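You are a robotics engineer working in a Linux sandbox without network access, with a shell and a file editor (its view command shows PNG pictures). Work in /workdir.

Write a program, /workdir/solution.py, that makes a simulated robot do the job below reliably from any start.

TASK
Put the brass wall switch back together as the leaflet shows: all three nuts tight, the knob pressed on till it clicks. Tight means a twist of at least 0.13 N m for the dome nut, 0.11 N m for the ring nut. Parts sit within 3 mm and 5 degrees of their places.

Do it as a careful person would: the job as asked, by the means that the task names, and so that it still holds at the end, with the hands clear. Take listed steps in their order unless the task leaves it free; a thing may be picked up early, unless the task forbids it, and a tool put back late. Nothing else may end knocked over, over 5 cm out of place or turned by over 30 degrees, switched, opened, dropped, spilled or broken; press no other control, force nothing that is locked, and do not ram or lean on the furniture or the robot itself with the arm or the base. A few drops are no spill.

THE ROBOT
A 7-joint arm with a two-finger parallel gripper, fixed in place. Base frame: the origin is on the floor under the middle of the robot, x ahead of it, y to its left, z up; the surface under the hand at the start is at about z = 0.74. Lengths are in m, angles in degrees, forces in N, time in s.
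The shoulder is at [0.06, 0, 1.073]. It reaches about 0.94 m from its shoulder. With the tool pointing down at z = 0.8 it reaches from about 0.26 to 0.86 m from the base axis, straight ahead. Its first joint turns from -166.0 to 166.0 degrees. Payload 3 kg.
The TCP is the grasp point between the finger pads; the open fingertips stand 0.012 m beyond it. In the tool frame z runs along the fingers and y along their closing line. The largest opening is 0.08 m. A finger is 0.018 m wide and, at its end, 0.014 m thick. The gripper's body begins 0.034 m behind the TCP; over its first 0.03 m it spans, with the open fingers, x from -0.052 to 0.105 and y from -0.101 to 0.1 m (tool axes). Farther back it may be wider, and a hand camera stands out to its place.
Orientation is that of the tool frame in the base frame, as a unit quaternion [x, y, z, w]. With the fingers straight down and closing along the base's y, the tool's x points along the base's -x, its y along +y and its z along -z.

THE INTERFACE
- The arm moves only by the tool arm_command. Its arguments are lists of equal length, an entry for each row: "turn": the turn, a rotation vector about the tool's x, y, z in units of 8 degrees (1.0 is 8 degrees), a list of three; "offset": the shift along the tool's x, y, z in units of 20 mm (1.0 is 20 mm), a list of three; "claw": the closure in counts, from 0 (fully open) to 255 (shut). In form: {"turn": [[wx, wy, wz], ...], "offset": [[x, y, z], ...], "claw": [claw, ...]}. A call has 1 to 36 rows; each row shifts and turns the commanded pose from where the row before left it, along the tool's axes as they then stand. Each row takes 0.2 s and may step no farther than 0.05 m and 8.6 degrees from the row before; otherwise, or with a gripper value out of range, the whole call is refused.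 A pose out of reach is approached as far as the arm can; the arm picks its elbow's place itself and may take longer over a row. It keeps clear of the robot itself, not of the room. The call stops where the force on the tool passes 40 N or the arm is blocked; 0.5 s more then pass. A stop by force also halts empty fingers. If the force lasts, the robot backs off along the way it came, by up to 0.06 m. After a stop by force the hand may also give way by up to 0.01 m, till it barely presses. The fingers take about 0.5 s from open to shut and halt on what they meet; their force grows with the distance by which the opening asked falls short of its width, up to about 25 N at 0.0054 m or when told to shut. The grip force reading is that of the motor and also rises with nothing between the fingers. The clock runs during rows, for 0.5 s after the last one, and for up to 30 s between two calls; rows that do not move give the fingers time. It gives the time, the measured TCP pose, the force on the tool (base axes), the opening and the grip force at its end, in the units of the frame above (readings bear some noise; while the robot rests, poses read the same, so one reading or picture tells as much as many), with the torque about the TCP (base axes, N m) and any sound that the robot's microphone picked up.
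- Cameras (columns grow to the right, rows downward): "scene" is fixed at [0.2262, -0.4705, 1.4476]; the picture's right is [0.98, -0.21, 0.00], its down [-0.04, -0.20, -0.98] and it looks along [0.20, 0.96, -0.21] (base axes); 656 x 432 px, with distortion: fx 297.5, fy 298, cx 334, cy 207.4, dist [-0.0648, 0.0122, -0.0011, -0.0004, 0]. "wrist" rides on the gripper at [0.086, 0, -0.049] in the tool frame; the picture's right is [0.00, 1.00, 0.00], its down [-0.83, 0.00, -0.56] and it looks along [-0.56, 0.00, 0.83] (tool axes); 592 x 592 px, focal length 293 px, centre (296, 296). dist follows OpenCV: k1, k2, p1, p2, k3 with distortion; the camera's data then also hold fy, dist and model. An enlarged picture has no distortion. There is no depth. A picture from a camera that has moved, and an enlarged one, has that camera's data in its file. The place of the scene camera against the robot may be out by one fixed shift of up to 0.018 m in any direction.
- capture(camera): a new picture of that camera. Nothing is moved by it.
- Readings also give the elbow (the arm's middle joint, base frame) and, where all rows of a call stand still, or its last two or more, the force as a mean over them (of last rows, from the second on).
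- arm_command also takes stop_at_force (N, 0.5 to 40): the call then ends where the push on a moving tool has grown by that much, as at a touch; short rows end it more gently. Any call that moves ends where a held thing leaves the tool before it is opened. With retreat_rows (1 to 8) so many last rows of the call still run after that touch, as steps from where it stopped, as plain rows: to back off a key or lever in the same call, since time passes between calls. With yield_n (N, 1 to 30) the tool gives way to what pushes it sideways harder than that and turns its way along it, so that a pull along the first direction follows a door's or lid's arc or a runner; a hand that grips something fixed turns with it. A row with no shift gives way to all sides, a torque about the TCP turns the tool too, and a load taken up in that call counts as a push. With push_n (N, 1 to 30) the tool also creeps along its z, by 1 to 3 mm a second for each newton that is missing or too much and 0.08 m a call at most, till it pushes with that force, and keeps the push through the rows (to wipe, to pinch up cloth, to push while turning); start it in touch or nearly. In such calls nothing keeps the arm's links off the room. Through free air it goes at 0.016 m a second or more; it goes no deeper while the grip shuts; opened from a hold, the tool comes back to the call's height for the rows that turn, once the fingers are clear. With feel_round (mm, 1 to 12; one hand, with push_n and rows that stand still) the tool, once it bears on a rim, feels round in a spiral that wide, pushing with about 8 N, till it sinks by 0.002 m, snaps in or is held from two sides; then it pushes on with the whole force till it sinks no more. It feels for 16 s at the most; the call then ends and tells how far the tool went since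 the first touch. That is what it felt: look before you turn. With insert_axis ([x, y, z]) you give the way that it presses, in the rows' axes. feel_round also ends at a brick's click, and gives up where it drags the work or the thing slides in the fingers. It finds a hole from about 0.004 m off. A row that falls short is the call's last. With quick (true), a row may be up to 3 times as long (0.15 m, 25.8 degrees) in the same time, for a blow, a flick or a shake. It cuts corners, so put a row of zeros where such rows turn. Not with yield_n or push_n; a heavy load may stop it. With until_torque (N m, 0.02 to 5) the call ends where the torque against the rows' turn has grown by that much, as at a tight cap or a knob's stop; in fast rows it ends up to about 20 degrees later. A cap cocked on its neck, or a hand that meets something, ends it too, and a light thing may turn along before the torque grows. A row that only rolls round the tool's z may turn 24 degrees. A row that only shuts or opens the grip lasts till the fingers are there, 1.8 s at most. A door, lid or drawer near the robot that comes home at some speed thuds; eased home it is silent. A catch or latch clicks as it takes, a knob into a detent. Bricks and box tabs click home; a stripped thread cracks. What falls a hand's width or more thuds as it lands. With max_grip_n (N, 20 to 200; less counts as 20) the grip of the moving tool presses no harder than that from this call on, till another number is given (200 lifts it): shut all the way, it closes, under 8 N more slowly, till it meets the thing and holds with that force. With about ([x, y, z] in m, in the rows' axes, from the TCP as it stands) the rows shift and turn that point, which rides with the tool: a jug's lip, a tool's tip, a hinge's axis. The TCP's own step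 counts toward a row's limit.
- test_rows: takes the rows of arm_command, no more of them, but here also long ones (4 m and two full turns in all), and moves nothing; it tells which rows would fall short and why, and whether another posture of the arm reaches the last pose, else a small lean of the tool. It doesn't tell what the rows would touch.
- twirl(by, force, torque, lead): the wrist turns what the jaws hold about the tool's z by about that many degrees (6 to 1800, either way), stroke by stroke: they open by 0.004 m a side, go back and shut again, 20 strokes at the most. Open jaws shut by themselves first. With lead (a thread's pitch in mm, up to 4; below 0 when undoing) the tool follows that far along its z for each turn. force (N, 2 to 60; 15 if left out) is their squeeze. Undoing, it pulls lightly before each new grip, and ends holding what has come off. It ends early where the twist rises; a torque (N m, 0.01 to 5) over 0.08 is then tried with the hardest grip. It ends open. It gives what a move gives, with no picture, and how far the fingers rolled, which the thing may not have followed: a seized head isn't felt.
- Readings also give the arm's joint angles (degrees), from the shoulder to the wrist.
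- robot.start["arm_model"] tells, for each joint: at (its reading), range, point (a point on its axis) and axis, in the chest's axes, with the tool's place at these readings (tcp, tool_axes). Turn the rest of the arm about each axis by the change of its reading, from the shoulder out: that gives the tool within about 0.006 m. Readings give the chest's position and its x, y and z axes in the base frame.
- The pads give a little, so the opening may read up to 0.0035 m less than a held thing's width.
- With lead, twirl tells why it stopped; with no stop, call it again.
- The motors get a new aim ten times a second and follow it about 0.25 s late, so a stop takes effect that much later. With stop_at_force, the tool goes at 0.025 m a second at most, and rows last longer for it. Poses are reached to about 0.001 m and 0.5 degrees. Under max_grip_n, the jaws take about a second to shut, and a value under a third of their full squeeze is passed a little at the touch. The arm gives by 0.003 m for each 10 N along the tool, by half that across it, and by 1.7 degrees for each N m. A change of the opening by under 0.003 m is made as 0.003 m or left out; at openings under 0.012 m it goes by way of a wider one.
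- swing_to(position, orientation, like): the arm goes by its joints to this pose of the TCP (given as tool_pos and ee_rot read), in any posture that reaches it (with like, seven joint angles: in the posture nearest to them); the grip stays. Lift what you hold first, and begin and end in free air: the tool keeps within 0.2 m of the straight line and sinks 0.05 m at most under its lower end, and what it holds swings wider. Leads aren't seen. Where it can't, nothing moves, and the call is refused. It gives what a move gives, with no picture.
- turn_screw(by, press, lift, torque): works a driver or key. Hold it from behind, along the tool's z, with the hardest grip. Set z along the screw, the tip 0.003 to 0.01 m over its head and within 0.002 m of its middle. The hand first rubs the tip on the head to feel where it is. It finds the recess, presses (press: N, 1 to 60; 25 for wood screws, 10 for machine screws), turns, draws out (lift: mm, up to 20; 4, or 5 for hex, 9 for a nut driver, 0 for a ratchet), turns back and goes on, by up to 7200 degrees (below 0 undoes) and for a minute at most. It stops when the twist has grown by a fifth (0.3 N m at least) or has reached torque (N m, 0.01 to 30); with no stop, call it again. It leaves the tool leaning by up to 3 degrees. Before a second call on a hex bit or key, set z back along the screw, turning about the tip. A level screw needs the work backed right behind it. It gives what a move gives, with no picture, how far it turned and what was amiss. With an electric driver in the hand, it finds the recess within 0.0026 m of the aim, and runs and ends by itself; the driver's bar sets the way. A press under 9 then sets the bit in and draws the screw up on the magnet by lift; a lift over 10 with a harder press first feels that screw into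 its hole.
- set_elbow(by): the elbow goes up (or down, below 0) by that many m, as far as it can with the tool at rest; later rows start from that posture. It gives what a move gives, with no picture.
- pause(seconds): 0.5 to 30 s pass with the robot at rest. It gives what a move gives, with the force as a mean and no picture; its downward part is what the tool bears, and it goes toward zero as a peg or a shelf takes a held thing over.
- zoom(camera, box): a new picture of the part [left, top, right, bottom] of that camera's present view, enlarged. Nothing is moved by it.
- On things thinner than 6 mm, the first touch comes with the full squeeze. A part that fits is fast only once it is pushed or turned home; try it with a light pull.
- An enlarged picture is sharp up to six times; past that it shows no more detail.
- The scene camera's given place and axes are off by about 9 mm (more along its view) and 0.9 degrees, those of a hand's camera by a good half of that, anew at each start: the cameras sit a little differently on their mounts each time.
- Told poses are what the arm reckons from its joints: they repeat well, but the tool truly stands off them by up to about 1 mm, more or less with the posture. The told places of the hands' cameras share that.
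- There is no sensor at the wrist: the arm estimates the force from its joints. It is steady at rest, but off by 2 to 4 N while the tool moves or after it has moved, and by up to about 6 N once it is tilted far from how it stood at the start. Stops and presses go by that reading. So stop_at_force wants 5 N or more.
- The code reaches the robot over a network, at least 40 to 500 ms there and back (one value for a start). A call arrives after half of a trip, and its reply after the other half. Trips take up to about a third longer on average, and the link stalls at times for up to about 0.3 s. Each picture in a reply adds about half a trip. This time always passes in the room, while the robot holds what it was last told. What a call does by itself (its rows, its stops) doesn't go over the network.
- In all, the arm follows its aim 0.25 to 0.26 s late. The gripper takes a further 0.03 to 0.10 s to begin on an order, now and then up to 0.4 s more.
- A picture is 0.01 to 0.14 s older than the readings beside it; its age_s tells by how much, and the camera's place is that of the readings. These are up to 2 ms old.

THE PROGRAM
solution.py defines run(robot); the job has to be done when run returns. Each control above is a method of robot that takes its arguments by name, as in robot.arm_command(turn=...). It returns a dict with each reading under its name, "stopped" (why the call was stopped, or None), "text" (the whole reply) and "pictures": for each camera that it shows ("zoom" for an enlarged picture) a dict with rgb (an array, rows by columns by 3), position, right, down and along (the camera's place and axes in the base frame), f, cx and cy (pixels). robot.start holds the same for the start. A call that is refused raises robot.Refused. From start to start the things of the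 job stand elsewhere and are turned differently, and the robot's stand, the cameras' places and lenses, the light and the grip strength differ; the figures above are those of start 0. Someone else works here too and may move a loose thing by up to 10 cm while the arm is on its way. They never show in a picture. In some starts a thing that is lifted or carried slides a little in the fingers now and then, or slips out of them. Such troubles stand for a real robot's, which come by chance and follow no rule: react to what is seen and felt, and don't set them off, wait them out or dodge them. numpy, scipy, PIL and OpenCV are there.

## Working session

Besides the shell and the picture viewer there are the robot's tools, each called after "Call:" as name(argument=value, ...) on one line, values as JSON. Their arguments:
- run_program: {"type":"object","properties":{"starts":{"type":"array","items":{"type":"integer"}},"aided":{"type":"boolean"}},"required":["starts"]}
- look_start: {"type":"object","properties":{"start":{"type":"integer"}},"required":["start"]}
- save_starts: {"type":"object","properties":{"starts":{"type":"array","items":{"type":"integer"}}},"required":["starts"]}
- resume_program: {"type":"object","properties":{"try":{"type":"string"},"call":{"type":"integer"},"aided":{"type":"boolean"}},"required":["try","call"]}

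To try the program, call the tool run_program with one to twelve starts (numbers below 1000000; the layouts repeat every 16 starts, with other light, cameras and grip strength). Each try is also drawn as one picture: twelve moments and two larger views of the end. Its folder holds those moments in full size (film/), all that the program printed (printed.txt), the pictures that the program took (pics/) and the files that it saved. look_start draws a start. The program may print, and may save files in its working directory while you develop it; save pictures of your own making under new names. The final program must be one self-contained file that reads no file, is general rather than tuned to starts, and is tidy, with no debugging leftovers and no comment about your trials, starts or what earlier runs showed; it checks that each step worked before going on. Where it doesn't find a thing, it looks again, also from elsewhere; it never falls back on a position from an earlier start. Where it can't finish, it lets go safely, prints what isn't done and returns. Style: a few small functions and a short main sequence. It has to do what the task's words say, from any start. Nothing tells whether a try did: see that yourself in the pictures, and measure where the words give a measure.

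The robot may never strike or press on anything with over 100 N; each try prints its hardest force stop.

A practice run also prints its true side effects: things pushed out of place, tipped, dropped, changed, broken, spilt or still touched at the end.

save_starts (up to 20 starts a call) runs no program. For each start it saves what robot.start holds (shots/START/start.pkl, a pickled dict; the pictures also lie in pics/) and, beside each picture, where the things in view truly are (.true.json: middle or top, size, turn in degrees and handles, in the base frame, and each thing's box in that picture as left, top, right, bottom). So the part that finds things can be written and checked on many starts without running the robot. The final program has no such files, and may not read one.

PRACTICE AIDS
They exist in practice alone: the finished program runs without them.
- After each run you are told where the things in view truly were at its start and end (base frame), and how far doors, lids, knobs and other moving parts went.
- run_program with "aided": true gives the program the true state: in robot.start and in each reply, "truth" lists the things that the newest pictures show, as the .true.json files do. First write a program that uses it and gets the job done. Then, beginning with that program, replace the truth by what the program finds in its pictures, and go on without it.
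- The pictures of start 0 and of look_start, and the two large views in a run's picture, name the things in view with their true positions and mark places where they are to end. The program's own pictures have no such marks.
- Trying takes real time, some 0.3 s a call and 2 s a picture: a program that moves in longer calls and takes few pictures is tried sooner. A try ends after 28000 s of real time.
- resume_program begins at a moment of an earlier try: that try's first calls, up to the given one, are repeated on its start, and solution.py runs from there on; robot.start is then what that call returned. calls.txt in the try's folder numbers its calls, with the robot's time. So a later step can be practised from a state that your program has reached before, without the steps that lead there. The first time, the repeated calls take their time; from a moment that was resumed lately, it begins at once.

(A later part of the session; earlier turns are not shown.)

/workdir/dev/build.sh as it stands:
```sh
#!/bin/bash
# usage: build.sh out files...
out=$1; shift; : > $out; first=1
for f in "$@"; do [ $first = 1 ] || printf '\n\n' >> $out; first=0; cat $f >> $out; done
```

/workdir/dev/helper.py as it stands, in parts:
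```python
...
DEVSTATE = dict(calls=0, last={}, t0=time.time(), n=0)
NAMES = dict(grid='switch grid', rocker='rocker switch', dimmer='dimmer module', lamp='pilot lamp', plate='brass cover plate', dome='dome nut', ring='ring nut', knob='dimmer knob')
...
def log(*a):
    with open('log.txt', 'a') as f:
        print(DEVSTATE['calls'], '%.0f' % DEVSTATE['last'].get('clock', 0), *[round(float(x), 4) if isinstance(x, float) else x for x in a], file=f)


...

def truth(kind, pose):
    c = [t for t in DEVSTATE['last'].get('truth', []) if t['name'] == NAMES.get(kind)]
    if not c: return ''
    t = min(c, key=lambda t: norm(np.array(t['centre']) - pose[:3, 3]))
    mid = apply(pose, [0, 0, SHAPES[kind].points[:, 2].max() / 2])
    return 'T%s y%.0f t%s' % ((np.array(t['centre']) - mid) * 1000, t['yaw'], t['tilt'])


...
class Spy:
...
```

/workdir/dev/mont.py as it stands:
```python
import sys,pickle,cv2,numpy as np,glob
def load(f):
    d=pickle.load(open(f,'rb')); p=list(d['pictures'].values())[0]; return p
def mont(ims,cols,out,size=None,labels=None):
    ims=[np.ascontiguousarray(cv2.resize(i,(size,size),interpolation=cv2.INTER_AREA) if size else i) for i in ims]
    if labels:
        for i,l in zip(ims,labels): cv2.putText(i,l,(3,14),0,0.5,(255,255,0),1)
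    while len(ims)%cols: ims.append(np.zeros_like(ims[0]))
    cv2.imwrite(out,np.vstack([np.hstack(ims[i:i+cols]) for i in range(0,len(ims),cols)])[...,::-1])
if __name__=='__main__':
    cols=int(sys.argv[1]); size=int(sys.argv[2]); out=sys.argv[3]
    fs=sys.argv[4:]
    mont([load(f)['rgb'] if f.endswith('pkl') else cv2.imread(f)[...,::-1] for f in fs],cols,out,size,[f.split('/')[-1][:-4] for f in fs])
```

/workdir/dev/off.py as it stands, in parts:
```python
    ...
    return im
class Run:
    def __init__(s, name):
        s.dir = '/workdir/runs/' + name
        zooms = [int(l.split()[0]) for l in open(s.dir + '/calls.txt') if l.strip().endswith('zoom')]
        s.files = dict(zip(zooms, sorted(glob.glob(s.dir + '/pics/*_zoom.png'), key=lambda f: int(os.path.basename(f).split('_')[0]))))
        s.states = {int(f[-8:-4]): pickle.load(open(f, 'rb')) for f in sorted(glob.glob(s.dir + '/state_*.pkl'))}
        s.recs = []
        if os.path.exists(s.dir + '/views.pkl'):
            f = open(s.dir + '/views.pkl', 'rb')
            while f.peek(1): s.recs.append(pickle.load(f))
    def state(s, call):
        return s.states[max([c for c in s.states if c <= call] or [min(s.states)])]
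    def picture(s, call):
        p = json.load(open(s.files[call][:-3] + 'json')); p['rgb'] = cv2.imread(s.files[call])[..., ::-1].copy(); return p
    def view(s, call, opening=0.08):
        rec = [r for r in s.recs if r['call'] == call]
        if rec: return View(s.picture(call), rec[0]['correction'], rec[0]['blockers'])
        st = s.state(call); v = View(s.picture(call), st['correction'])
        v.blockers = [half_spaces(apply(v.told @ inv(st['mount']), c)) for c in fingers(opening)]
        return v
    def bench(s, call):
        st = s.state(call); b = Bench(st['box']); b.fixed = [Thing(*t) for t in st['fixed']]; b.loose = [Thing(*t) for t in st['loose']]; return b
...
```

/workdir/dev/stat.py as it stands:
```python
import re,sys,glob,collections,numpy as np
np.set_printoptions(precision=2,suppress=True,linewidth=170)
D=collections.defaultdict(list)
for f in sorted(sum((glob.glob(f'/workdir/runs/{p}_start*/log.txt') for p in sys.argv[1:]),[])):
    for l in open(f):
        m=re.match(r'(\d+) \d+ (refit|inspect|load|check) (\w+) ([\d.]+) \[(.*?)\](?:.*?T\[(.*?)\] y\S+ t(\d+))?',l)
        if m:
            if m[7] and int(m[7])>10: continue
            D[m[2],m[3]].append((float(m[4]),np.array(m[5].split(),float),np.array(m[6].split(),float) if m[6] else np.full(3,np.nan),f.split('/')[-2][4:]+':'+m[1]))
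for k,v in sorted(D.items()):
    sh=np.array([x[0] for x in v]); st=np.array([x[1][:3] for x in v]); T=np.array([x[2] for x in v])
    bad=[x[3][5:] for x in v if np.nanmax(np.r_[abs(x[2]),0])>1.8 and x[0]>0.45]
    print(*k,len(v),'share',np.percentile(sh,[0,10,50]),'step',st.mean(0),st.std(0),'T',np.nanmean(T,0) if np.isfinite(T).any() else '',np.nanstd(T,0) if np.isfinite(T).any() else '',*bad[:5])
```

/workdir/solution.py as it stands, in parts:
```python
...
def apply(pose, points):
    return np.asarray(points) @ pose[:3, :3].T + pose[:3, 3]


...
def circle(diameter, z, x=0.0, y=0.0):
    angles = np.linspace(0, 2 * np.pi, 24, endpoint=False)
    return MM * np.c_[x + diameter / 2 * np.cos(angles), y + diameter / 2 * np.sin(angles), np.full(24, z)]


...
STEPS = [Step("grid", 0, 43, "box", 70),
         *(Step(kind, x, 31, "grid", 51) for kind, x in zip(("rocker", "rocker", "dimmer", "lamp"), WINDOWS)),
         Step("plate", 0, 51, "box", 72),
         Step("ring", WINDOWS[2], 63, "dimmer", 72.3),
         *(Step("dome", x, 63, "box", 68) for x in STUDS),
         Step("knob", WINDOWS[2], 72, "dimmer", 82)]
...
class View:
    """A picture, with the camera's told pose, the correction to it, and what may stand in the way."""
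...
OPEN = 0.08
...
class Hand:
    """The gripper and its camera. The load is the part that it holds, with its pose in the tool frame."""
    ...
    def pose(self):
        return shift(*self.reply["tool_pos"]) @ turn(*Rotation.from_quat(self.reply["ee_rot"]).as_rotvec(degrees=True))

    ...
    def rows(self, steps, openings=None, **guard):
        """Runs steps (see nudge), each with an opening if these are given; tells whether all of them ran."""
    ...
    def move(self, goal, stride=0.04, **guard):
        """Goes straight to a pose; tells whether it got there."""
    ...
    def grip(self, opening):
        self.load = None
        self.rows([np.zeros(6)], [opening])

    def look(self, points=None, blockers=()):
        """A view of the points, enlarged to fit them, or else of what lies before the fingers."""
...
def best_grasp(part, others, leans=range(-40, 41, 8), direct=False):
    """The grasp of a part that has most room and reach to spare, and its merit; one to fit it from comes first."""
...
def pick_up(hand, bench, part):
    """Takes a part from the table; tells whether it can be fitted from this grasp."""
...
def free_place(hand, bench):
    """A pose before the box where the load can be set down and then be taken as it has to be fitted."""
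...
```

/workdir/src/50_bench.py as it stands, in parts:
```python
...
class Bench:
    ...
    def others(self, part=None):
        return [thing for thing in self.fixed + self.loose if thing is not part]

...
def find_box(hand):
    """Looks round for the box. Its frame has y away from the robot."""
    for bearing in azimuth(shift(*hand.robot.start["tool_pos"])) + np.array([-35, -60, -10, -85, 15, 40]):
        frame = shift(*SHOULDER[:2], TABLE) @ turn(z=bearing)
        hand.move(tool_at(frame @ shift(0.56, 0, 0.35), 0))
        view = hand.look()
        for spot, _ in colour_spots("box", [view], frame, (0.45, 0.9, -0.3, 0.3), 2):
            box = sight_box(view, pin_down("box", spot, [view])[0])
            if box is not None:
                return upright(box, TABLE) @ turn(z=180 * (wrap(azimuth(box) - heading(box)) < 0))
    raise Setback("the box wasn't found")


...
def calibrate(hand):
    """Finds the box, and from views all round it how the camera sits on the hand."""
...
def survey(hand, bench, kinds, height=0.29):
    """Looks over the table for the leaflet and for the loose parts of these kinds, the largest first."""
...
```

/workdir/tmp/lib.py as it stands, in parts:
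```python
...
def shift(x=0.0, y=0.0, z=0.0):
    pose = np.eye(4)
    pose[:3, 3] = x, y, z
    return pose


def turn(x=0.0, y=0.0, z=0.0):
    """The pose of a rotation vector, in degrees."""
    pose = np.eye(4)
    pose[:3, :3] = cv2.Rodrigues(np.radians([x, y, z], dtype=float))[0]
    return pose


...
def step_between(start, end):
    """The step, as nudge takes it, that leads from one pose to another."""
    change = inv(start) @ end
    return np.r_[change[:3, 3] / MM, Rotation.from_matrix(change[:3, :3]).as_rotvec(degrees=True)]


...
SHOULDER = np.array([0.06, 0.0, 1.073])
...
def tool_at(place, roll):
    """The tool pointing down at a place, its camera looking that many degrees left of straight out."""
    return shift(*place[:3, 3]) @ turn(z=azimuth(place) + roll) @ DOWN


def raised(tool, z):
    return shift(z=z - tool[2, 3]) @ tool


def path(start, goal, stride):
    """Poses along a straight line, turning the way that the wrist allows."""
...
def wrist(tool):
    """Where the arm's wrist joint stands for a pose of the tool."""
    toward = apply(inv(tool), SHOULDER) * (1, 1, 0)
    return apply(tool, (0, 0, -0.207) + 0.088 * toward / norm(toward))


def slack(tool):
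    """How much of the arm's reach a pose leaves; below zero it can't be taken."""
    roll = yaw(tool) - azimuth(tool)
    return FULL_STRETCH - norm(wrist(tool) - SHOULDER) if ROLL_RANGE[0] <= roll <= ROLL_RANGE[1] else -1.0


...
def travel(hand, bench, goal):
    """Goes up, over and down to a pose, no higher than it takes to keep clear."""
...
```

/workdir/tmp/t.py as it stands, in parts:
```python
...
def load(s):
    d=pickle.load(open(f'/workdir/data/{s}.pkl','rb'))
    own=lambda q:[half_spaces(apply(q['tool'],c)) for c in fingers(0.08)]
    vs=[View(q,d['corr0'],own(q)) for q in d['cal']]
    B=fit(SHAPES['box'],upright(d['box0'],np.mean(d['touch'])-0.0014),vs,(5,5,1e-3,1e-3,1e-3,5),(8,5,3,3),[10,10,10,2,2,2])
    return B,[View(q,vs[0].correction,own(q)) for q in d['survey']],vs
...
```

```bash
cd /workdir; python dev/stat.py 020; grep -h "refit box" runs/020_*/log.txt | awk '{printf "%s ", $5}'; echo; for r in runs/020_*; do echo $r $(grep -E "inspect (grid|plate)" $r/log.txt | cut -d' ' -f4- | cut -c1-75 | tr '\n' '|'); done; grep -E "refit|inspect|load|slid|entry|lower" runs/020_start6/log.txt | cut -c1-130 | tail -28
```

```text
check dimmer 15 share [0.81 0.81 0.84] step [0.01 0.05 0.07] [0.7  0.55 0.36] T  
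check dome 27 share [0.82 0.86 0.96] step [0.06 0.08 0.  ] [0.97 0.68 0.  ] T  
check grid 43 share [0.37 0.41 0.99] step [ 0.09 -0.38 -0.01] [0.6  0.76 0.2 ] T  
check knob 11 share [0.21 0.74 0.89] step [-0.58 -0.2   0.  ] [1.45 0.69 0.  ] T  
check lamp 10 share [0.9  0.9  0.94] step [-0.17 -0.08  0.14] [0.49 0.46 0.36] T  
check plate 11 share [0.9  0.91 0.97] step [ 0.07 -0.2   0.01] [0.6  0.48 0.09] T  
check ring 19 share [0.32 0.38 0.75] step [-0.12 -0.36  0.  ] [1.1  0.95 0.  ] T  
check rocker 21 share [0.49 0.61 0.78] step [-0.16  0.04 -0.04] [0.45 0.69 0.27] T  
inspect dimmer 9 share [0.64 0.66 0.77] step [ 0.16  0.99 -0.41] [0.63 0.53 0.24] T [ 0.29 -0.33  0.58] [0.54 0.64 0.6 ] 6:280
inspect dome 67 share [0.53 0.59 0.66] step [0.04 0.03 1.66] [0.65 0.3  1.64] T [ 0.39 -0.2  -0.23] [0.63 0.65 0.8 ] 13:323 6:414 6:431 6:446
inspect grid 9 share [0.92 0.92 0.96] step [ 0.29  0.29 -0.61] [0.51 0.4  0.22] T [0.18 0.13 0.28] [0.57 0.54 0.55]
inspect knob 7 share [0.15 0.17 0.24] step [-0.26  0.77 -0.99] [0.52 0.54 0.37] T [-0.   -0.17 -4.51] [0.97 0.56 0.38]
inspect lamp 9 share [0.87 0.88 0.91] step [ 0.32  0.96 -0.3 ] [0.53 0.63 0.34] T [ 0.23 -0.39  0.74] [0.62 0.53 0.72] 6:303
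inspect leaflet 4 share [0.24 0.25 0.63] step [-75.45 143.68 -31.65] [ 0.05  0.29 31.7 ] T  
inspect plate 9 share [0.9  0.92 0.95] step [-0.19  0.41 -0.5 ] [0.45 0.5  0.32] T [ 0.41 -0.28  0.17] [0.45 0.56 0.67]
inspect ring 32 share [0.41 0.47 0.52] step [-0.08  0.52  2.91] [0.6  0.66 3.06] T [ 0.39 -0.24  0.17] [0.64 0.55 0.6 ] 6:351
inspect rocker 18 share [0.7  0.72 0.79] step [ 0.16  0.77 -0.28] [0.5  0.65 0.29] T [ 0.23 -0.24  0.19] [0.66 0.62 0.64]
load dimmer 15 share [0.28 0.5  0.76] step [ 0.12  0.11 -0.03] [0.37 0.28 0.18] T [ 0.11 -0.35 -0.57] [0.6  0.59 1.21]
load dome 22 share [0.44 0.52 0.64] step [ 0.14 -0.06 -0.08] [0.43 0.43 0.1 ] T [ 0.   -0.36 -0.44] [0.61 0.76 0.7 ]
load grid 38 share [0.23 0.8  0.93] step [-0.01  0.19 -0.22] [0.28 0.24 0.24] T [ 0.31  0.09 -0.26] [0.56 0.44 2.1 ]
load knob 10 share [0.35 0.72 0.8 ] step [-0.2   0.03 -0.22] [0.57 0.36 0.24] T [-0.06  0.29 -0.48] [0.7  0.99 1.09]
load lamp 10 share [0.7  0.73 0.78] step [0.12 0.09 0.28] [0.45 0.26 0.22] T [ 0.18 -0.36  0.22] [0.67 0.73 0.58]
load plate 11 share [0.77 0.87 0.94] step [-0.11 -0.11 -0.34] [0.35 0.25 0.21] T [ 0.22 -0.25  0.14] [0.68 0.54 0.6 ]
load ring 12 share [0.67 0.68 0.73] step [ 0.11 -0.05  0.02] [0.3  0.18 0.14] T [-0.19 -0.74 -0.33] [0.61 0.63 0.53] 13:226
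load rocker 21 share [0.29 0.6  0.7 ] step [ 0.35  0.15 -0.12] [0.38 0.26 0.26] T [ 0.26 -0.22 -0.07] [0.64 0.54 0.47]
refit box 60 share [0.28 0.6  0.85] step [0.13 0.11 0.  ] [0.35 0.18 0.  ] T  
refit dimmer 17 share [0.5  0.69 0.84] step [ 0.07 -0.1   0.  ] [0.23 0.43 0.  ] T [-0.09 -0.37  0.57] [0.72 0.95 0.61] 6:340 6:513 8:468
refit grid 36 share [0.56 0.88 0.95] step [0.06 0.11 0.01] [0.44 0.23 0.1 ] T [ 0.27 -0.05  0.25] [0.54 0.63 0.51]
0.82 0.97 0.91 0.87 0.93 0.87 0.89 0.84 0.86 0.84 0.85 0.84 0.87 0.85 0.86 0.9 0.88 0.89 0.87 0.84 0.89 0.85 0.89 0.79 0.84 0.82 0.75 0.93 0.87 0.88 0.75 0.73 0.92 0.91 0.87 0.91 0.88 0.88 0.88 0.75 0.9 0.84 0.53 0.41 0.47 0.6 0.28 0.53 0.56 0.65 0.66 0.64 0.78 0.91 0.81 0.78 0.77 0.8 0.87 0.81 
runs/020_start0 grid 0.96 [ 0.5 0.4 -0.7 -0.3 0.2 0.1] T[ 0.2 -0. 0.4] y135 t0|plate 0.97 [ 0.3 0.5 -0.7 -0.3 -0.1 0.1] T[ 0.3 -0.2 0.4] y-45 t0|
runs/020_start1
runs/020_start10 grid 0.95 [ 0.1 0.7 -0.6 -0.4 0.1 0. ] T[-0.2 -0.8 0.6] y-45 t0|plate 0.95 [ 0.5 0.8 -0.6 -0.5 0.1 0.2] T[ 0.4 -0.6 0.6] y-45 t0|
runs/020_start11 grid 0.97 [ 0.1 0.7 -0.5 -0.6 -0.1 0.2] T[-0.7 0.5 -0. ] y135 t0|plate 0.95 [ 0.2 1. -0.4 -0.6 -0.2 -0.2] T[-0. -0.6 -0.1] y-45 t0|
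runs/020_start12 grid 0.98 [ 0.8 0.5 -0.7 -0.8 -0. 0.2] T[-0.2 0.5 0.5] y135 t0|plate 0.93 [-0.7 0.5 -0.6 -0.3 -0.2 -0.1] T[-0.2 0.5 0.4] y-45 t0|
runs/020_start13 grid 0.92 [ 0.4 -0.1 -0.1 -0.7 -0.1 0. ] T[ 0.6 -0.4 -0.1] y135 t0|plate 0.95 [-0.6 0. 0.2 0.3 -0.2 0.1] T[ 1.3 -1.1 -0.4] y-45 t0|
runs/020_start2 grid 0.96 [ 0.5 -0.1 -0.7 -0.7 0.1 0.2] T[-0.3 0.4 -0.6] y-45 t0|plate 0.95 [-0.7 0.8 -0.4 -0.5 -0.1 -0.1] T[-0. -0.1 -0.9] y-45 t0|
runs/020_start3
runs/020_start5
runs/020_start6 grid 0.92 [ 1.1 -0.5 -0.9 -0.5 0.7 0.2] T[ 1.3 -0.4 1.4] y135 t0|plate 0.92 [ 0.2 -0.6 -1.1 -0.3 0.2 -0.1] T[ 0.9 -1. 1.6] y-45 t0|
runs/020_start7 grid 0.96 [-0.2 0.5 -0.5 -1.1 0.1 -0.2] T[ 0.4 0.4 -0.2] y-45 t0|plate 0.92 [-0.4 0.8 -0.5 -1.1 0.1 0.1] T[ 0.3 0.1 -0.2] y-45 t0|
runs/020_start8 grid 0.94 [-0.7 0.5 -0.8 -1. 0.1 0.3] T[0.5 1. 0.5] y-45 t0|plate 0.9 [-0.5 -0.1 -0.4 -0.6 -0. 0. ] T[0.7 0.5 0.1] y-45 t0|
361 732 inspect ring 0.43 [ 0.7 -1.2  1.7 -0.   0.   0.6] T[ 1.1 -0.4  1.8] y-68 t0
381 786 inspect ring 0.46 [ 1.2 -1.3 -1.3 -0.   0.   0.6] T[ 0.8 -0.9  1.8] y-80 t0
394 810 load dome 0.69 [-0.  -0.1  0.   0.3  0.  -0. ] 0.0165 T[-0.3 -1.3 -0.1] y-92 t2
395 810 refit box 0.65 [ 1.2  0.4  0.  -0.   0.  -0.1] 
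397 813 entry [ 0.7 -0.1 -8.5  0.2  0.3 -0.1] 
398 815 lower 2.0 [0.9, -0.3, -1.2] True
402 818 load dome 0.64 [ 0.1 -0.2 -0.1  0.2  0.   0. ] 0.0165 T[-0.  -1.7  0.2] y-92 t2
403 818 refit box 0.66 [ 1.   0.4  0.  -0.   0.  -0. ] 
405 821 entry [ 0.5 -0.1 -8.7  0.1  0.  -0.1] 
406 822 lower 0.0 [3.2, -3.3, 0.5] True
414 838 inspect dome 0.7 [ 1.7  0.2  3.1 -0.   0.  -0. ] T[ 1.3 -1.1  1.9] y-13 t0
424 874 inspect dome 0.68 [ 1.6  0.   1.  -0.   0.  -0. ] T[ 1.5 -1.   1. ] y-54 t0
431 890 inspect dome 0.61 [ 1.7  0.   0.1 -0.   0.  -0. ] T[ 1.4 -0.9  1.9] y26 t0
446 926 inspect dome 0.7 [ 1.6 -0.1 -1.  -0.   0.  -0. ] T[ 1.6 -1.   2. ] y-65 t0
459 952 load dome 0.52 [ 0.8 -0.6  0.   0.1  0.1  0. ] 0.0165 T[-0.7 -1.3 -0.6] y-158 t1
460 952 refit box 0.64 [ 1.   0.3  0.   0.   0.  -0. ] 
462 955 entry [-0.3  0.2 -9.3 -0.3  0.2  0. ] 
463 957 lower 1.2 [0.7, -2.5, 1.2] True
471 972 inspect dome 0.53 [ 1.8 -0.3  3.2  0.  -0.  -0. ] T[ 0.7 -0.6  1.8] y-80 t0
481 1008 inspect dome 0.64 [ 1.9 -0.4  0.5  0.  -0.  -0. ] T[ 0.8 -0.4  1.5] y-121 t0
499 1054 inspect dome 0.69 [ 1.6 -0.3 -0.7  0.  -0.  -0. ] T[ 0.8 -0.7  1.7] y-19 t0
512 1077 load knob 0.35 [-0.4  0.2 -0.  -0.   0.  -0. ] 0.0256 T[-0.9  2.1 -3.6] y43 t1
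512 1077 slid 0.86 [ 1.   0.3 -4.5  0.   0.5  0.1]
513 1077 refit dimmer 0.5 [-0.   0.1 -0.  -0.  -0.   0. ] T[ 0.1 -2.9  1.9] y135 t0
515 1080 entry [ -0.2  -0.1 -14.2  -0.2   0.   -0.1] 
516 1082 lower -2.3 [1.7, -0.7, -0.6] False
517 1086 lower 5.4 [0.9, -2.5, 4.2] True
522 1091 inspect knob 0.24 [ 0.2  0.7 -0.4 -0.   0.   0.6] T[-2.9  6.  -1.1] y40 t46
```

```bash
cd /workdir; python dev/mont.py 3 500 tmp/a.png runs/020_start6/0103_refit_box.jpg runs/020_start6/0318_refit_box.jpg runs/020_start6/0395_refit_box.jpg runs/020_start6/0513_refit_dimmer.jpg runs/020_start6/0512_load_knob.jpg runs/020_start6/0381_inspect_ring.jpg; ls runs/020_start6/*refit_box*
```

```text
runs/020_start6/0103_refit_box.jpg
runs/020_start6/0112_refit_box.jpg
runs/020_start6/0121_refit_box.jpg
runs/020_start6/0168_refit_box.jpg
runs/020_start6/0177_refit_box.jpg
runs/020_start6/0186_refit_box.jpg
runs/020_start6/0318_refit_box.jpg
runs/020_start6/0395_refit_box.jpg
runs/020_start6/0403_refit_box.jpg
runs/020_start6/0460_refit_box.jpg
```

View /workdir/tmp/a.png

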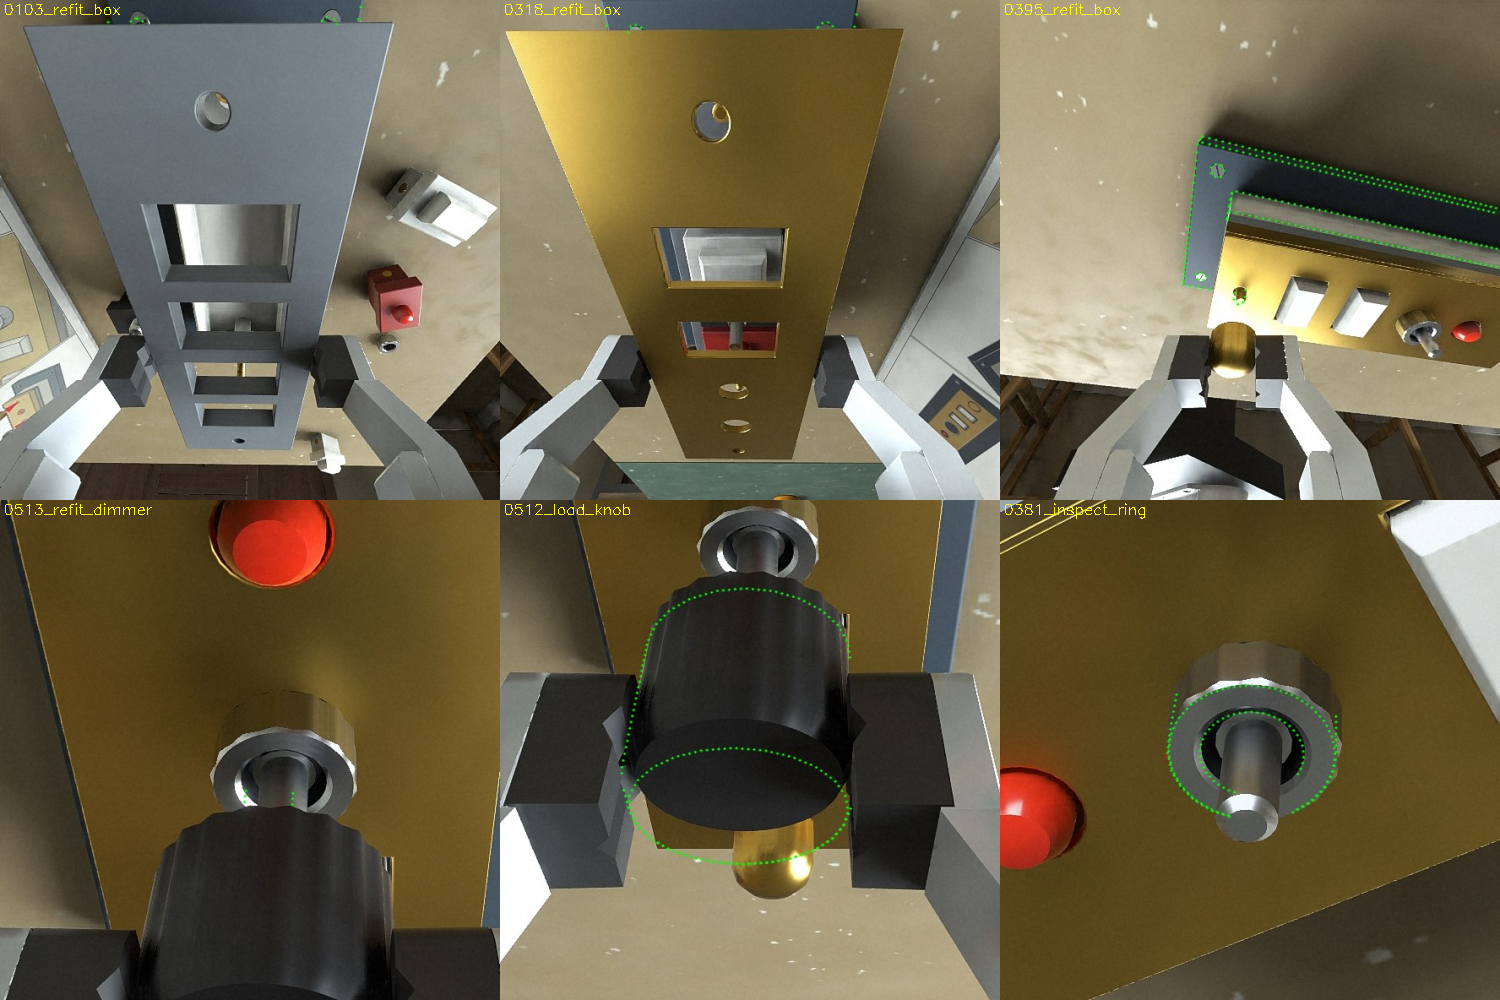

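```bash
cd /workdir; cp -r src src_v1; cat > dev/x3.py <<'EOF'
def experiment(robot, hand, bench):
    first = True
    for y in (-0.19, -0.10, 0.0, 0.1):
      for x in (0.0, 0.3):
        place = bench.box @ shift(x + 0.0, y, 0.06)
        travel(hand, bench, tool_at(raised(place, bench.table + 0.16), 45))
        for lean in (44, -26):
            line = []
            for roll in range(-90, 181, 30):
                goal = tool_at(raised(place, bench.table + 0.016), roll) @ turn(y=lean)
                poses = path(hand.aim, raised(goal, hand.aim[2, 3]), 0.04) + path(raised(goal, hand.aim[2, 3]), goal, 0.04)[1:]
                steps = np.array([step_between(*p) for p in zip(poses, poses[1:])])
                r = robot.robot.test_rows(offset=(steps[:, :3] / 20).tolist(), turn=(steps[:, 3:] / 8).tolist(), claw=[0] * len(steps))
                if first: print({k: v for k, v in r.items()}); first = False
                t = r['text']
                ok = 'short' not in t or 'no row' in t
                line.append('%s%s' % ('.' if ok else 'X', '+' if slack(goal) > 0 else '-'))
                log(x, y, lean, roll, round(slack(goal) * 1000), len(steps), t.replace('\n', ' | ')[:400])
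            print(x, y, round(norm((place[:3, 3] - SHOULDER)[:2]), 2), lean, ' '.join(line))
EOF
python dev/resume.py 020_start0 39 dev/x3.py
```

```text
(no output)
```

Call:
resume_program(try="020_start0", call=39, aided=true)

```text
start 0: the program ran to its end; ended at 113 s after 168 calls; force stops 0; side effects: none; picture: runs/025_start0/film.png
truly, at the start (base frame, m): switch grid middle [0.227, 0.677, 0.744], turned 51.0 degrees; rocker switch middle [0.3, 0.531, 0.759], turned 118.0 degrees; rocker switch middle [0.308, 0.387, 0.759], turned -137.0 degrees; dimmer module middle [0.551, 0.47, 0.766], turned -57.0 degrees; pilot lamp middle [0.38, 0.591, 0.759], turned 115.0 degrees; brass cover plate middle [0.719, 0.221, 0.746], turned 36.0 degrees; dome nut middle [0.365, 0.44, 0.747], turned 166.0 degrees; dome nut middle [0.279, 0.448, 0.747], turned 37.0 degrees; ring nut middle [0.596, 0.348, 0.744], turned -143.0 degrees; dimmer knob middle [0.566, 0.188, 0.75], turned 117.0 degrees
truly, at the end (base frame, m): switch grid middle [0.227, 0.677, 0.744], turned 51.0 degrees; rocker switch middle [0.3, 0.531, 0.759], turned 118.0 degrees; rocker switch middle [0.308, 0.387, 0.759], turned -137.0 degrees; dimmer module middle [0.551, 0.47, 0.766], turned -57.0 degrees; pilot lamp middle [0.38, 0.591, 0.759], turned 115.0 degrees; brass cover plate middle [0.719, 0.221, 0.746], turned 36.0 degrees; dome nut middle [0.365, 0.44, 0.747], turned 166.0 degrees; dome nut middle [0.279, 0.448, 0.747], turned 37.0 degrees; ring nut middle [0.596, 0.348, 0.744], turned -143.0 degrees; dimmer knob middle [0.566, 0.188, 0.75], turned 117.0 degrees; leaflet middle [0.642, 0.591, 0.873], turned -45.0 degrees; amber glass dish middle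 [1.057, -0.017, 0.747], turned -45.0 degrees
{'stopped': None, 'text': 'every row is in reach', 'every row is in reach': '', 'truth': [{'name': 'switch grid', 'centre': [0.227, 0.677, 0.744], 'size': [0.176, 0.058, 0.008], 'yaw': 51.0, 'tilt': 0, 'foot_top_z': [0.74, 0.748]}, {'name': 'rocker switch', 'centre': [0.3, 0.531, 0.759], 'size': [0.027, 0.042, 0.038], 'yaw': 118.0, 'tilt': 0, 'foot_top_z': [0.74, 0.778]}, {'name': 'rocker switch', 'centre': [0.308, 0.387, 0.759], 'size': [0.027, 0.042, 0.038], 'yaw': -137.0, 'tilt': 0, 'foot_top_z': [0.74, 0.778]}, {'name': 'dimmer module', 'centre': [0.551, 0.47, 0.766], 'size': [0.027, 0.042, 0.051], 'yaw': -57.0, 'tilt': 0, 'foot_top_z': [0.74, 0.791]}, {'name': 'pilot lamp', 'centre': [0.38, 0.591, 0.759], 'size': [0.027, 0.042, 0.038], 'yaw': 115.0, 'tilt': 0, 'foot_top_z': [0.74, 0.778]}, {'name': 'brass cover plate', 'centre': [0.719, 0.221, 0.746], 'size': [0.176, 0.058, 0.012], 'yaw': 36.0, 'tilt': 0, 'foot_top_z': [0.74, 0.752]}, {'name': 'dome nut', 'centre': [0.365, 0.44, 0.747], 'size': [0.018, 0.018, 0.015], 'yaw': 166.0, 'tilt': 0, 'foot_top_z': [0.74, 0.755]}, {'name': 'dome nut', 'centre': [0.279, 0.448, 0.747], 'size': [0.018, 0.018, 0.015], 'yaw': 37.0, 'tilt': 0, 'foot_top_z': [0.74, 0.755]}, {'name': 'ring nut', 'centre': [0.596, 0.348, 0.744], 'size': [0.018, 0.018, 0.008], 'yaw': -143.0, 'tilt': 0, 'foot_top_z': [0.74, 0.748]}, {'name': 'dimmer knob', 'centre': [0.566, 0.188, 0.75], 'size': [0.027, 0.027, 0.02], 'yaw': 117.0, 'tilt': 0, 'foot_top_z': [0.74, 0.76]}, {'name': 'leaflet', 'centre': [0.642, 0.591, 0.873], 'size': [0.42, 0.193, 0.265], 'yaw': -45.0, 'tilt': 0, 'foot_top_z': [0.74, 1.005]}], 'pictures': {}}
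0.0 -0.19 0.42 44 .+ .+ .+ .+ .+ .+ .+ X+ X+ X+
0.0 -0.19 0.42 -26 X+ X+ .+ .+ .+ .+ .+ .+ .+ .+
0.3 -0.19 0.51 44 .+ .+ .+ .+ .+ .+ .+ .+ .+ .+
0.3 -0.19 0.51 -26 .+ .+ .+ .+ .+ .+ .+ .+ .+ .+
0.0 -0.1 0.51 44 .+ .+ .+ .+ .+ .+ .+ .+ .+ .+
0.0 -0.1 0.51 -26 .+ .+ .+ .+ .+ .+ .+ .+ .+ .+
0.3 -0.1 0.59 44 .+ .+ .+ .+ .+ .+ .+ .+ .+ .+
0.3 -0.1 0.59 -26 .+ .+ .+ .+ .+ .+ .+ .+ .+ .+
0.0 0.0 0.61 44 .+ .+ .+ .+ .+ .+ .+ .+ .+ .+
0.0 0.0 0.61 -26 .+ .+ .+ .+ .+ .+ .+ .+ .+ .+
0.3 0.0 0.68 44 .+ .+ X- X- X- .+ .+ .+ .+ .+
0.3 0.0 0.68 -26 .+ .+ .+ .+ .+ .+ .+ .+ .+ .+
0.0 0.1 0.71 44 .+ X- X- X- X- .- .+ .+ .+ .+
0.0 0.1 0.71 -26 .+ .+ .+ .+ .+ .+ .+ .+ .- X-
0.3 0.1 0.77 44 X+ X- X- X- X- X- .+ .+ .+ .+
0.3 0.1 0.77 -26 .+ .+ .+ .+ .+ .+ .+ X- X- X-
```

```bash
cd /workdir; grep -v "every row" runs/025_start0/log.txt | cut -c1-330 | sed -n '1,7p;14,17p'; cat > dev/t12.py <<'EOF'
exec(open('/workdir/dev/off.py').read())
b=Run('020_start0').bench(39)
for lean,rolls in ((44,(60,90,120,150,180)),(-26,(-90,-60,-30,0))):
  for y in (-0.19,-0.1):
    for roll in rolls:
        t=tool_at(raised(b.box@shift(0,y,0),b.table+0.016),roll)@turn(y=lean)
        print(lean,y,roll,(wrist(t)-SHOULDER)*1000,round(norm(wrist(t)-SHOULDER)*1000))
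EOF
python dev/t12.py; cat dev/layouts.py
```

```text
40 76 0.0 -0.19 44 120 386 19 would fall short: row 15 (row 15: the arm would meet the robot's body; short by 0.0 m and 4.0 degrees; another posture of the arm reaches the last pose)
40 76 0.0 -0.19 44 150 413 23 would fall short: row 17 (row 17: the arm would meet the robot's body; short by 0.0 m and 4.0 degrees; no clear posture reaches the last pose from here; it does with the tool turned by [10.0, 3.0, 10.0] degrees about the base axes)
40 76 0.0 -0.19 44 180 401 27 would fall short: row 22, 23, 24, 25, 26, 27 (row 22: joint 6 at its end (1 is at the shoulder); short by 0.0 m and 6.0 degrees; no clear posture reaches the last pose from here; it does with the tool turned by [8.0, 8.0, 10.0] degrees about the base axes)
40 76 0.0 -0.19 -26 -90 352 25 would fall short: row 14 (row 14: the arm would meet the robot's body; short by 0.0 m and 3.0 degrees; another posture of the arm reaches the last pose)
40 76 0.0 -0.19 -26 -60 388 21 would fall short: row 14 (row 14: the arm would meet the robot's body; short by 0.0 m and 3.0 degrees; another posture of the arm reaches the last pose)
45 101 0.3 0.0 44 -30 -33 19 would fall short: row 13, 14, 15, 16, 17, 18, 19 (row 13: the arm is stretched; short by 0.002 m and 6.0 degrees; no clear posture reaches the last pose from here; it does with the tool turned by [11.0, -24.0, -15.0] degrees about the base axes)
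45 101 0.3 0.0 44 0 -52 16 would fall short: row 10, 11, 12, 13, 14, 15, 16 (row 10: the arm is stretched; short by 0.0 m and 4.0 degrees; no clear posture reaches the last pose from here; it does with the tool turned by [10.0, -28.0, 0.0] degrees about the base axes)
47 110 0.3 0.1 44 -90 1 27 would fall short: row 7, 8, 9, 10, 11, 12, 13, 14, 15, 16, 17, 18, 19, 20, 21, 22, 23, 24, 25, 26, 27 (row 7: the arm is stretched; short by 0.001 m and 5.0 degrees; another posture of the arm reaches the last pose)
47 110 0.3 0.1 44 -60 -69 23 would fall short: row 6, 7, 8, 9, 10, 11, 12, 13, 14, 15, 16, 17, 18, 19, 20, 21, 22, 23 (row 6: the arm is stretched; short by 0.001 m and 5.0 degrees; no clear posture reaches the last pose from here)
47 110 0.3 0.1 44 -30 -123 19 would fall short: row 5, 6, 7, 8, 9, 10, 11, 12, 13, 14, 15, 16, 17, 18, 19 (row 5: the arm is stretched; short by 0.002 m and 6.0 degrees; no clear posture reaches the last pose from here)
47 110 0.3 0.1 44 0 -143 16 would fall short: row 4, 5, 6, 7, 8, 9, 10, 11, 12, 13, 14, 15, 16 (row 4: the arm is stretched; short by 0.001 m and 3.0 degrees; no clear posture reaches the last pose from here)
44 -0.19 60 [ 207.5  376.1 -124.1] 447
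44 -0.19 90 [ 156.9  322.2 -139.3] 384
44 -0.19 120 [ 143.7  247.  -156.2] 326
44 -0.19 150 [ 165.8  172.7 -179.3] 299
44 -0.19 180 [ 147.6  149.9 -228.9] 311
44 -0.1 60 [ 267.1  441.4 -126.5] 531
44 -0.1 90 [ 215.3  387.1 -143.5] 466
44 -0.1 120 [ 200.4  311.3 -162.6] 404
44 -0.1 150 [ 218.   237.8 -189.5] 374
44 -0.1 180 [ 211.   213.8 -228.9] 378
-26 -0.19 -90 [ 187.5  284.1 -118.5] 360
-26 -0.19 -60 [ 173.   238.5 -135.8] 324
-26 -0.19 -30 [ 172.2  196.  -156.3] 304
-26 -0.19 0 [ 173.8  176.5 -169.2] 300
-26 -0.1 -90 [ 247.1  349.9 -120.5] 445
-26 -0.1 -60 [ 231.7  304.7 -138.3] 407
-26 -0.1 -30 [ 231.2  262.5 -158.1] 384
-26 -0.1 0 [ 237.2  240.3 -169.2] 378
import pickle,re
RAW={
0:"grid .227 .677 51;rocker .3 .531 118;rocker .308 .387 -137;dimmer .551 .47 -57;lamp .38 .591 115;plate .719 .221 36;dome .365 .44 0;dome .279 .448 0;ring .596 .348 0;knob .566 .188 0;leaflet .642 .591 -45",
1:"grid .33 .497 -133;rocker .422 .698 -70;rocker .476 .41 -60;dimmer .406 .316 -149;lamp .657 .251 23;plate .854 .21 26;dome .353 .356 0;dome .807 .324 0;ring .685 .348 0;knob .547 .325 0;leaflet .727 .6 -45",
2:"grid .276 .772 152;rocker .277 .452 127;rocker .304 .517 -91;dimmer .369 .363 -129;lamp .482 .282 84;plate .665 .206 70;dome .599 .377 0;dome .564 .541 0;ring .656 .421 0;knob .425 .422 0;leaflet .605 .687 -45",
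3:"grid .784 .164 48;rocker .7 .31 138;rocker .658 .062 -123;dimmer .569 .091 97;lamp .675 -.241 -153;plate .832 -.247 -87;dome .549 0 0;dome .631 -.17 0;ring .852 .024 0;knob .674 -.087 0;leaflet .989 -.04 -90",
4:"grid .397 .627 137;rocker .196 .535 -61;rocker .51 .159 9;dimmer .351 .35 -141;lamp .579 .465 70;plate .601 .178 138;dome .456 .19 0;dome .66 .277 0;ring .521 .3 0;knob .836 .161 0;leaflet .692 .565 -45",
5:"grid .449 .706 -59;rocker .375 .616 -22;rocker .382 .404 154;dimmer .614 .555 -43;lamp .48 .452 148;plate .841 .273 -15;dome .557 .62 0;dome .706 .374 0;ring .765 .385 0;knob .76 .451 0;leaflet .763 .635 -45",
6:"grid .397 .656 -75;rocker .197 .636 96;rocker .461 .375 111;dimmer .53 .565 137;lamp .41 .426 62;plate .715 .312 48;dome .626 .448 0;dome .71 .193 0;ring .342 .46 0;knob .592 .329 0;leaflet .692 .635 -45",
7:"grid .216 .585 -64;rocker .393 .462 49;rocker .476 .309 93;dimmer .464 .391 144;lamp .672 .416 36;plate .718 .237 -38;dome .577 .266 0;dome .403 .317 0;ring .467 .244 0;knob .55 .552 0;leaflet .638 .683 -44",
8:"grid .4 .754 -84;rocker .313 .64 -8;rocker .39 .493 27;dimmer .465 .444 6;lamp .51 .598 -58;plate .758 .278 -101;dome .681 .519 0;dome .471 .368 0;ring .577 .352 0;knob .558 .277 0;leaflet .763 .636 -45",
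9:"grid .395 .668 27;rocker .221 .666 124;rocker .41 .394 163;dimmer .267 .539 48;lamp .455 .589 9;plate .7 .143 -41;dome .562 .525 0;dome .543 .316 0;ring .411 .292 0;knob .785 .327 0;leaflet .727 .6 -45",
10:"grid .479 .631 -49;rocker .465 .458 -158;rocker .35 .461 86;dimmer .74 .425 9;lamp .416 .409 -144;plate .867 .192 137;dome .634 .274 0;dome .752 .274 0;ring .545 .392 0;knob .697 .233 0;leaflet .798 .6 -45",
11:"grid .411 .687 37;rocker .531 .684 -105;rocker .488 .529 -55;dimmer .636 .609 -151;lamp .244 .684 26;plate .84 .355 118;dome .45 .592 0;dome .754 .237 0;ring .564 .343 0;knob .451 .45 0;leaflet .763 .706 -45",
12:"grid .231 .68 37;rocker .341 .575 -63;rocker .294 .36 -161;dimmer .405 .387 112;lamp .562 .282 -60;plate .756 .284 174;dome .575 .103 0;dome .334 .482 0;ring .376 .46 0;knob .545 .15 0;leaflet .588 .621 -43",
13:"grid .264 .753 131;rocker .425 .599 106;rocker .465 .19 32;dimmer .168 .536 -179;lamp .394 .374 -24;plate .642 .231 134;dome .441 .348 0;dome .531 .122 0;ring .428 .249 0;knob .547 .376 0;leaflet .621 .627 -44",
14:"grid .419 .706 142;rocker .264 .62 67;rocker .387 .548 44;dimmer .442 .473 104;lamp .613 .217 -40;plate .726 .33 122;dome .558 .361 0;dome .563 .28 0;ring .48 .41 0;knob .465 .334 0;leaflet .707 .678 -47",
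15:"grid .317 .642 -18;rocker .412 .771 160;rocker .455 .414 180;dimmer .66 .526 141;lamp .596 .222 -14;plate .717 .345 62;dome .606 .407 0;dome .401 .517 0;ring .54 .294 0;knob .473 .495 0;leaflet .692 .706 -45"}
def layout(s,z=0.74):
    return [(w[0],shift(float(w[1]),float(w[2]),z)@turn(z=float(w[3]))) for w in (x.split() for x in RAW[s%16].split(';'))]
def load(s):
    d=pickle.load(open(f'/workdir/data/{s}.pkl','rb'))
    own=lambda q:[half_spaces(apply(q['tool'],c)) for c in fingers(0.08)]
    vs=[View(q,d['corr0'],own(q)) for q in d['cal']]
    B=fit(SHAPES['box'],upright(d['box0'],np.mean(d['touch'])-0.0014),vs,(5,5,1e-3,1e-3,1e-3,5),(8,5,3,3),[10,10,10,2,2,2])
    return B,[View(q,vs[0].correction,own(q)) for q in d['survey']],vs
np.set_printoptions(precision=2,suppress=True,linewidth=170)
```

```bash
cd /workdir; df -h . | tail -1; du -sh runs; cat >> dev/helper.py <<'EOF'
EOF
python - <<'EOF'
s=open('/workdir/dev/helper.py').read()
s=s.replace('''def truth(kind, pose):''','''def stash(name, views, **more):
    packed = [dict(png=cv2.imencode('.png', v.rgb)[1], told=v.told, correction=v.correction, blockers=v.blockers, f=v.focal, centre=v.centre) for v in views]
    pickle.dump(dict(views=packed, truth=DEVSTATE['last'].get('truth'), **more), open('%s_%04d.pkl' % (name, DEVSTATE['calls']), 'wb'))


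def truth(kind, pose):''')
open('/workdir/dev/helper.py','w').write(s)
s=open('/workdir/dev/off.py').read()
s=s.replace('''class Run:''','''def stash(*a, **k): pass
def unstash(f):
    d = pickle.load(open(f, 'rb')); vs = []
    for p in d['views']:
        T = p['told']
        vs.append(View(dict(rgb=cv2.imdecode(p['png'], 1), position=T[:3, 3], right=T[:3, 0], down=T[:3, 1], along=T[:3, 2], f=p['f'], cx=p['centre'][0] + .5, cy=p['centre'][1] + .5), p['correction'], p['blockers']))
    d['views'] = vs
    return d
class Run:''')
open('/workdir/dev/off.py','w').write(s)
EOF
cat > dev/x4.py <<'EOF'
def drops(robot, hand, bench, seed, onbox):
    rng = np.random.default_rng(seed)
    for part in [bench.loose[i] for i in rng.permutation(len(bench.loose))]:
        try:
            if best_grasp(part, bench.others(part))[0] is None: continue
            home = part.pose
            pick_up(hand, bench, part)
            over = rng.random() < onbox
            spot = bench.box @ shift(rng.uniform(-0.11, 0.11), rng.uniform(-0.055, 0.04)) if over else free_place(hand, bench).pose
            strip = part.kind in ('grid', 'plate')
            lean = 0 if strip else rng.choice([0, 30, 60, 60]) * (not over)
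            tool = tool_at(raised(spot, bench.table + (0.125 if over or lean else 0.11)), rng.uniform(-60, 160) if not lean else rng.uniform(40, 90)) @ turn(y=lean)
            travel(hand, bench, tool)
            way = step_between(tool, shift(*(rng.uniform(0.005, 0.022) * turn(z=rng.uniform(0, 360))[:3, 0])) @ tool)
            hand.load = None
            hand.rows([-way, 0 * way, way, way, way, 0 * way], [0, 0, OPEN, OPEN, OPEN, OPEN]); hand.aim = hand.pose
            hand.move(raised(hand.aim, bench.table + 0.2))
            hand.move(tool_at(raised(spot, bench.table + 0.29), 45))
            r = robot.capture(camera='wrist')
            known = [t for t in bench.loose + bench.fixed if t.kind == part.kind]
            c = [t for t in r['truth'] if t['name'] == NAMES[part.kind] and all(norm(np.array(t['centre'][:2]) - k.pose[:2, 3]) > 0.004 for k in known) and tuple(t['centre']) not in DEVSTATE.setdefault('used', [])]
            if not c: log('lost', part.kind); continue
            t = c[0]; DEVSTATE['used'].append(tuple(t['centre']))
            place = shift(*np.array(t['centre'][:2]) + rng.uniform(-1, 1, 2) * (0.03 if over else 0.01), bench.table)
            span = (0.05 if over else 0.02) + (0.1 if strip else 0.03)
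            views = []
            for roll in (-75, 45, 165):
                travel(hand, bench, tool_at(raised(place, bench.table + 0.17), roll))
                views.append(hand.look(apply(place, np.vstack([circle(2000 * span, 0), circle(2000 * span, 70 if over else 30)]))))
            stash('drop', views, kind=part.kind, t=t, place=place, over=over, box=bench.box, fixed=[(k.kind, k.pose) for k in bench.fixed], loose=[(k.kind, k.pose) for k in bench.loose])
            print(part.kind, over, lean, (apply(inv(bench.box), np.array(t['centre'])) * 1000).round(), t['tilt'])
        except Setback as trouble:
            print('setback', part.kind, trouble)
            hand.grip(OPEN); hand.move(raised(hand.aim, bench.table + 0.2))


def experiment(robot, hand, bench):
    drops(robot, hand, bench, int(abs(bench.box[0, 3]) * 1e6), 0.8)
EOF
cat > dev/x4run.py <<'EOF'
def run(robot):
    spy = Spy(robot); hand = Hand(spy)
    bench = calibrate(hand); DEVSTATE['box'] = bench.box
    survey(hand, bench, [step.kind for step in STEPS])
    drops(spy, hand, bench, int(abs(bench.box[0, 3]) * 1e6), 0.25)
EOF
sed -i 's/np.array(\[-35, -60, -10, -85, 15, 40\])/np.array([-30, 0, -55, 25, -80, 50])/' src/50_bench.py
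dev/build.sh solution.py src/[0-9]* dev/helper.py dev/x4.py dev/x4run.py
```

```text
/dev/vda        252G  3.1G   79G   4% /
1.4G	runs
```

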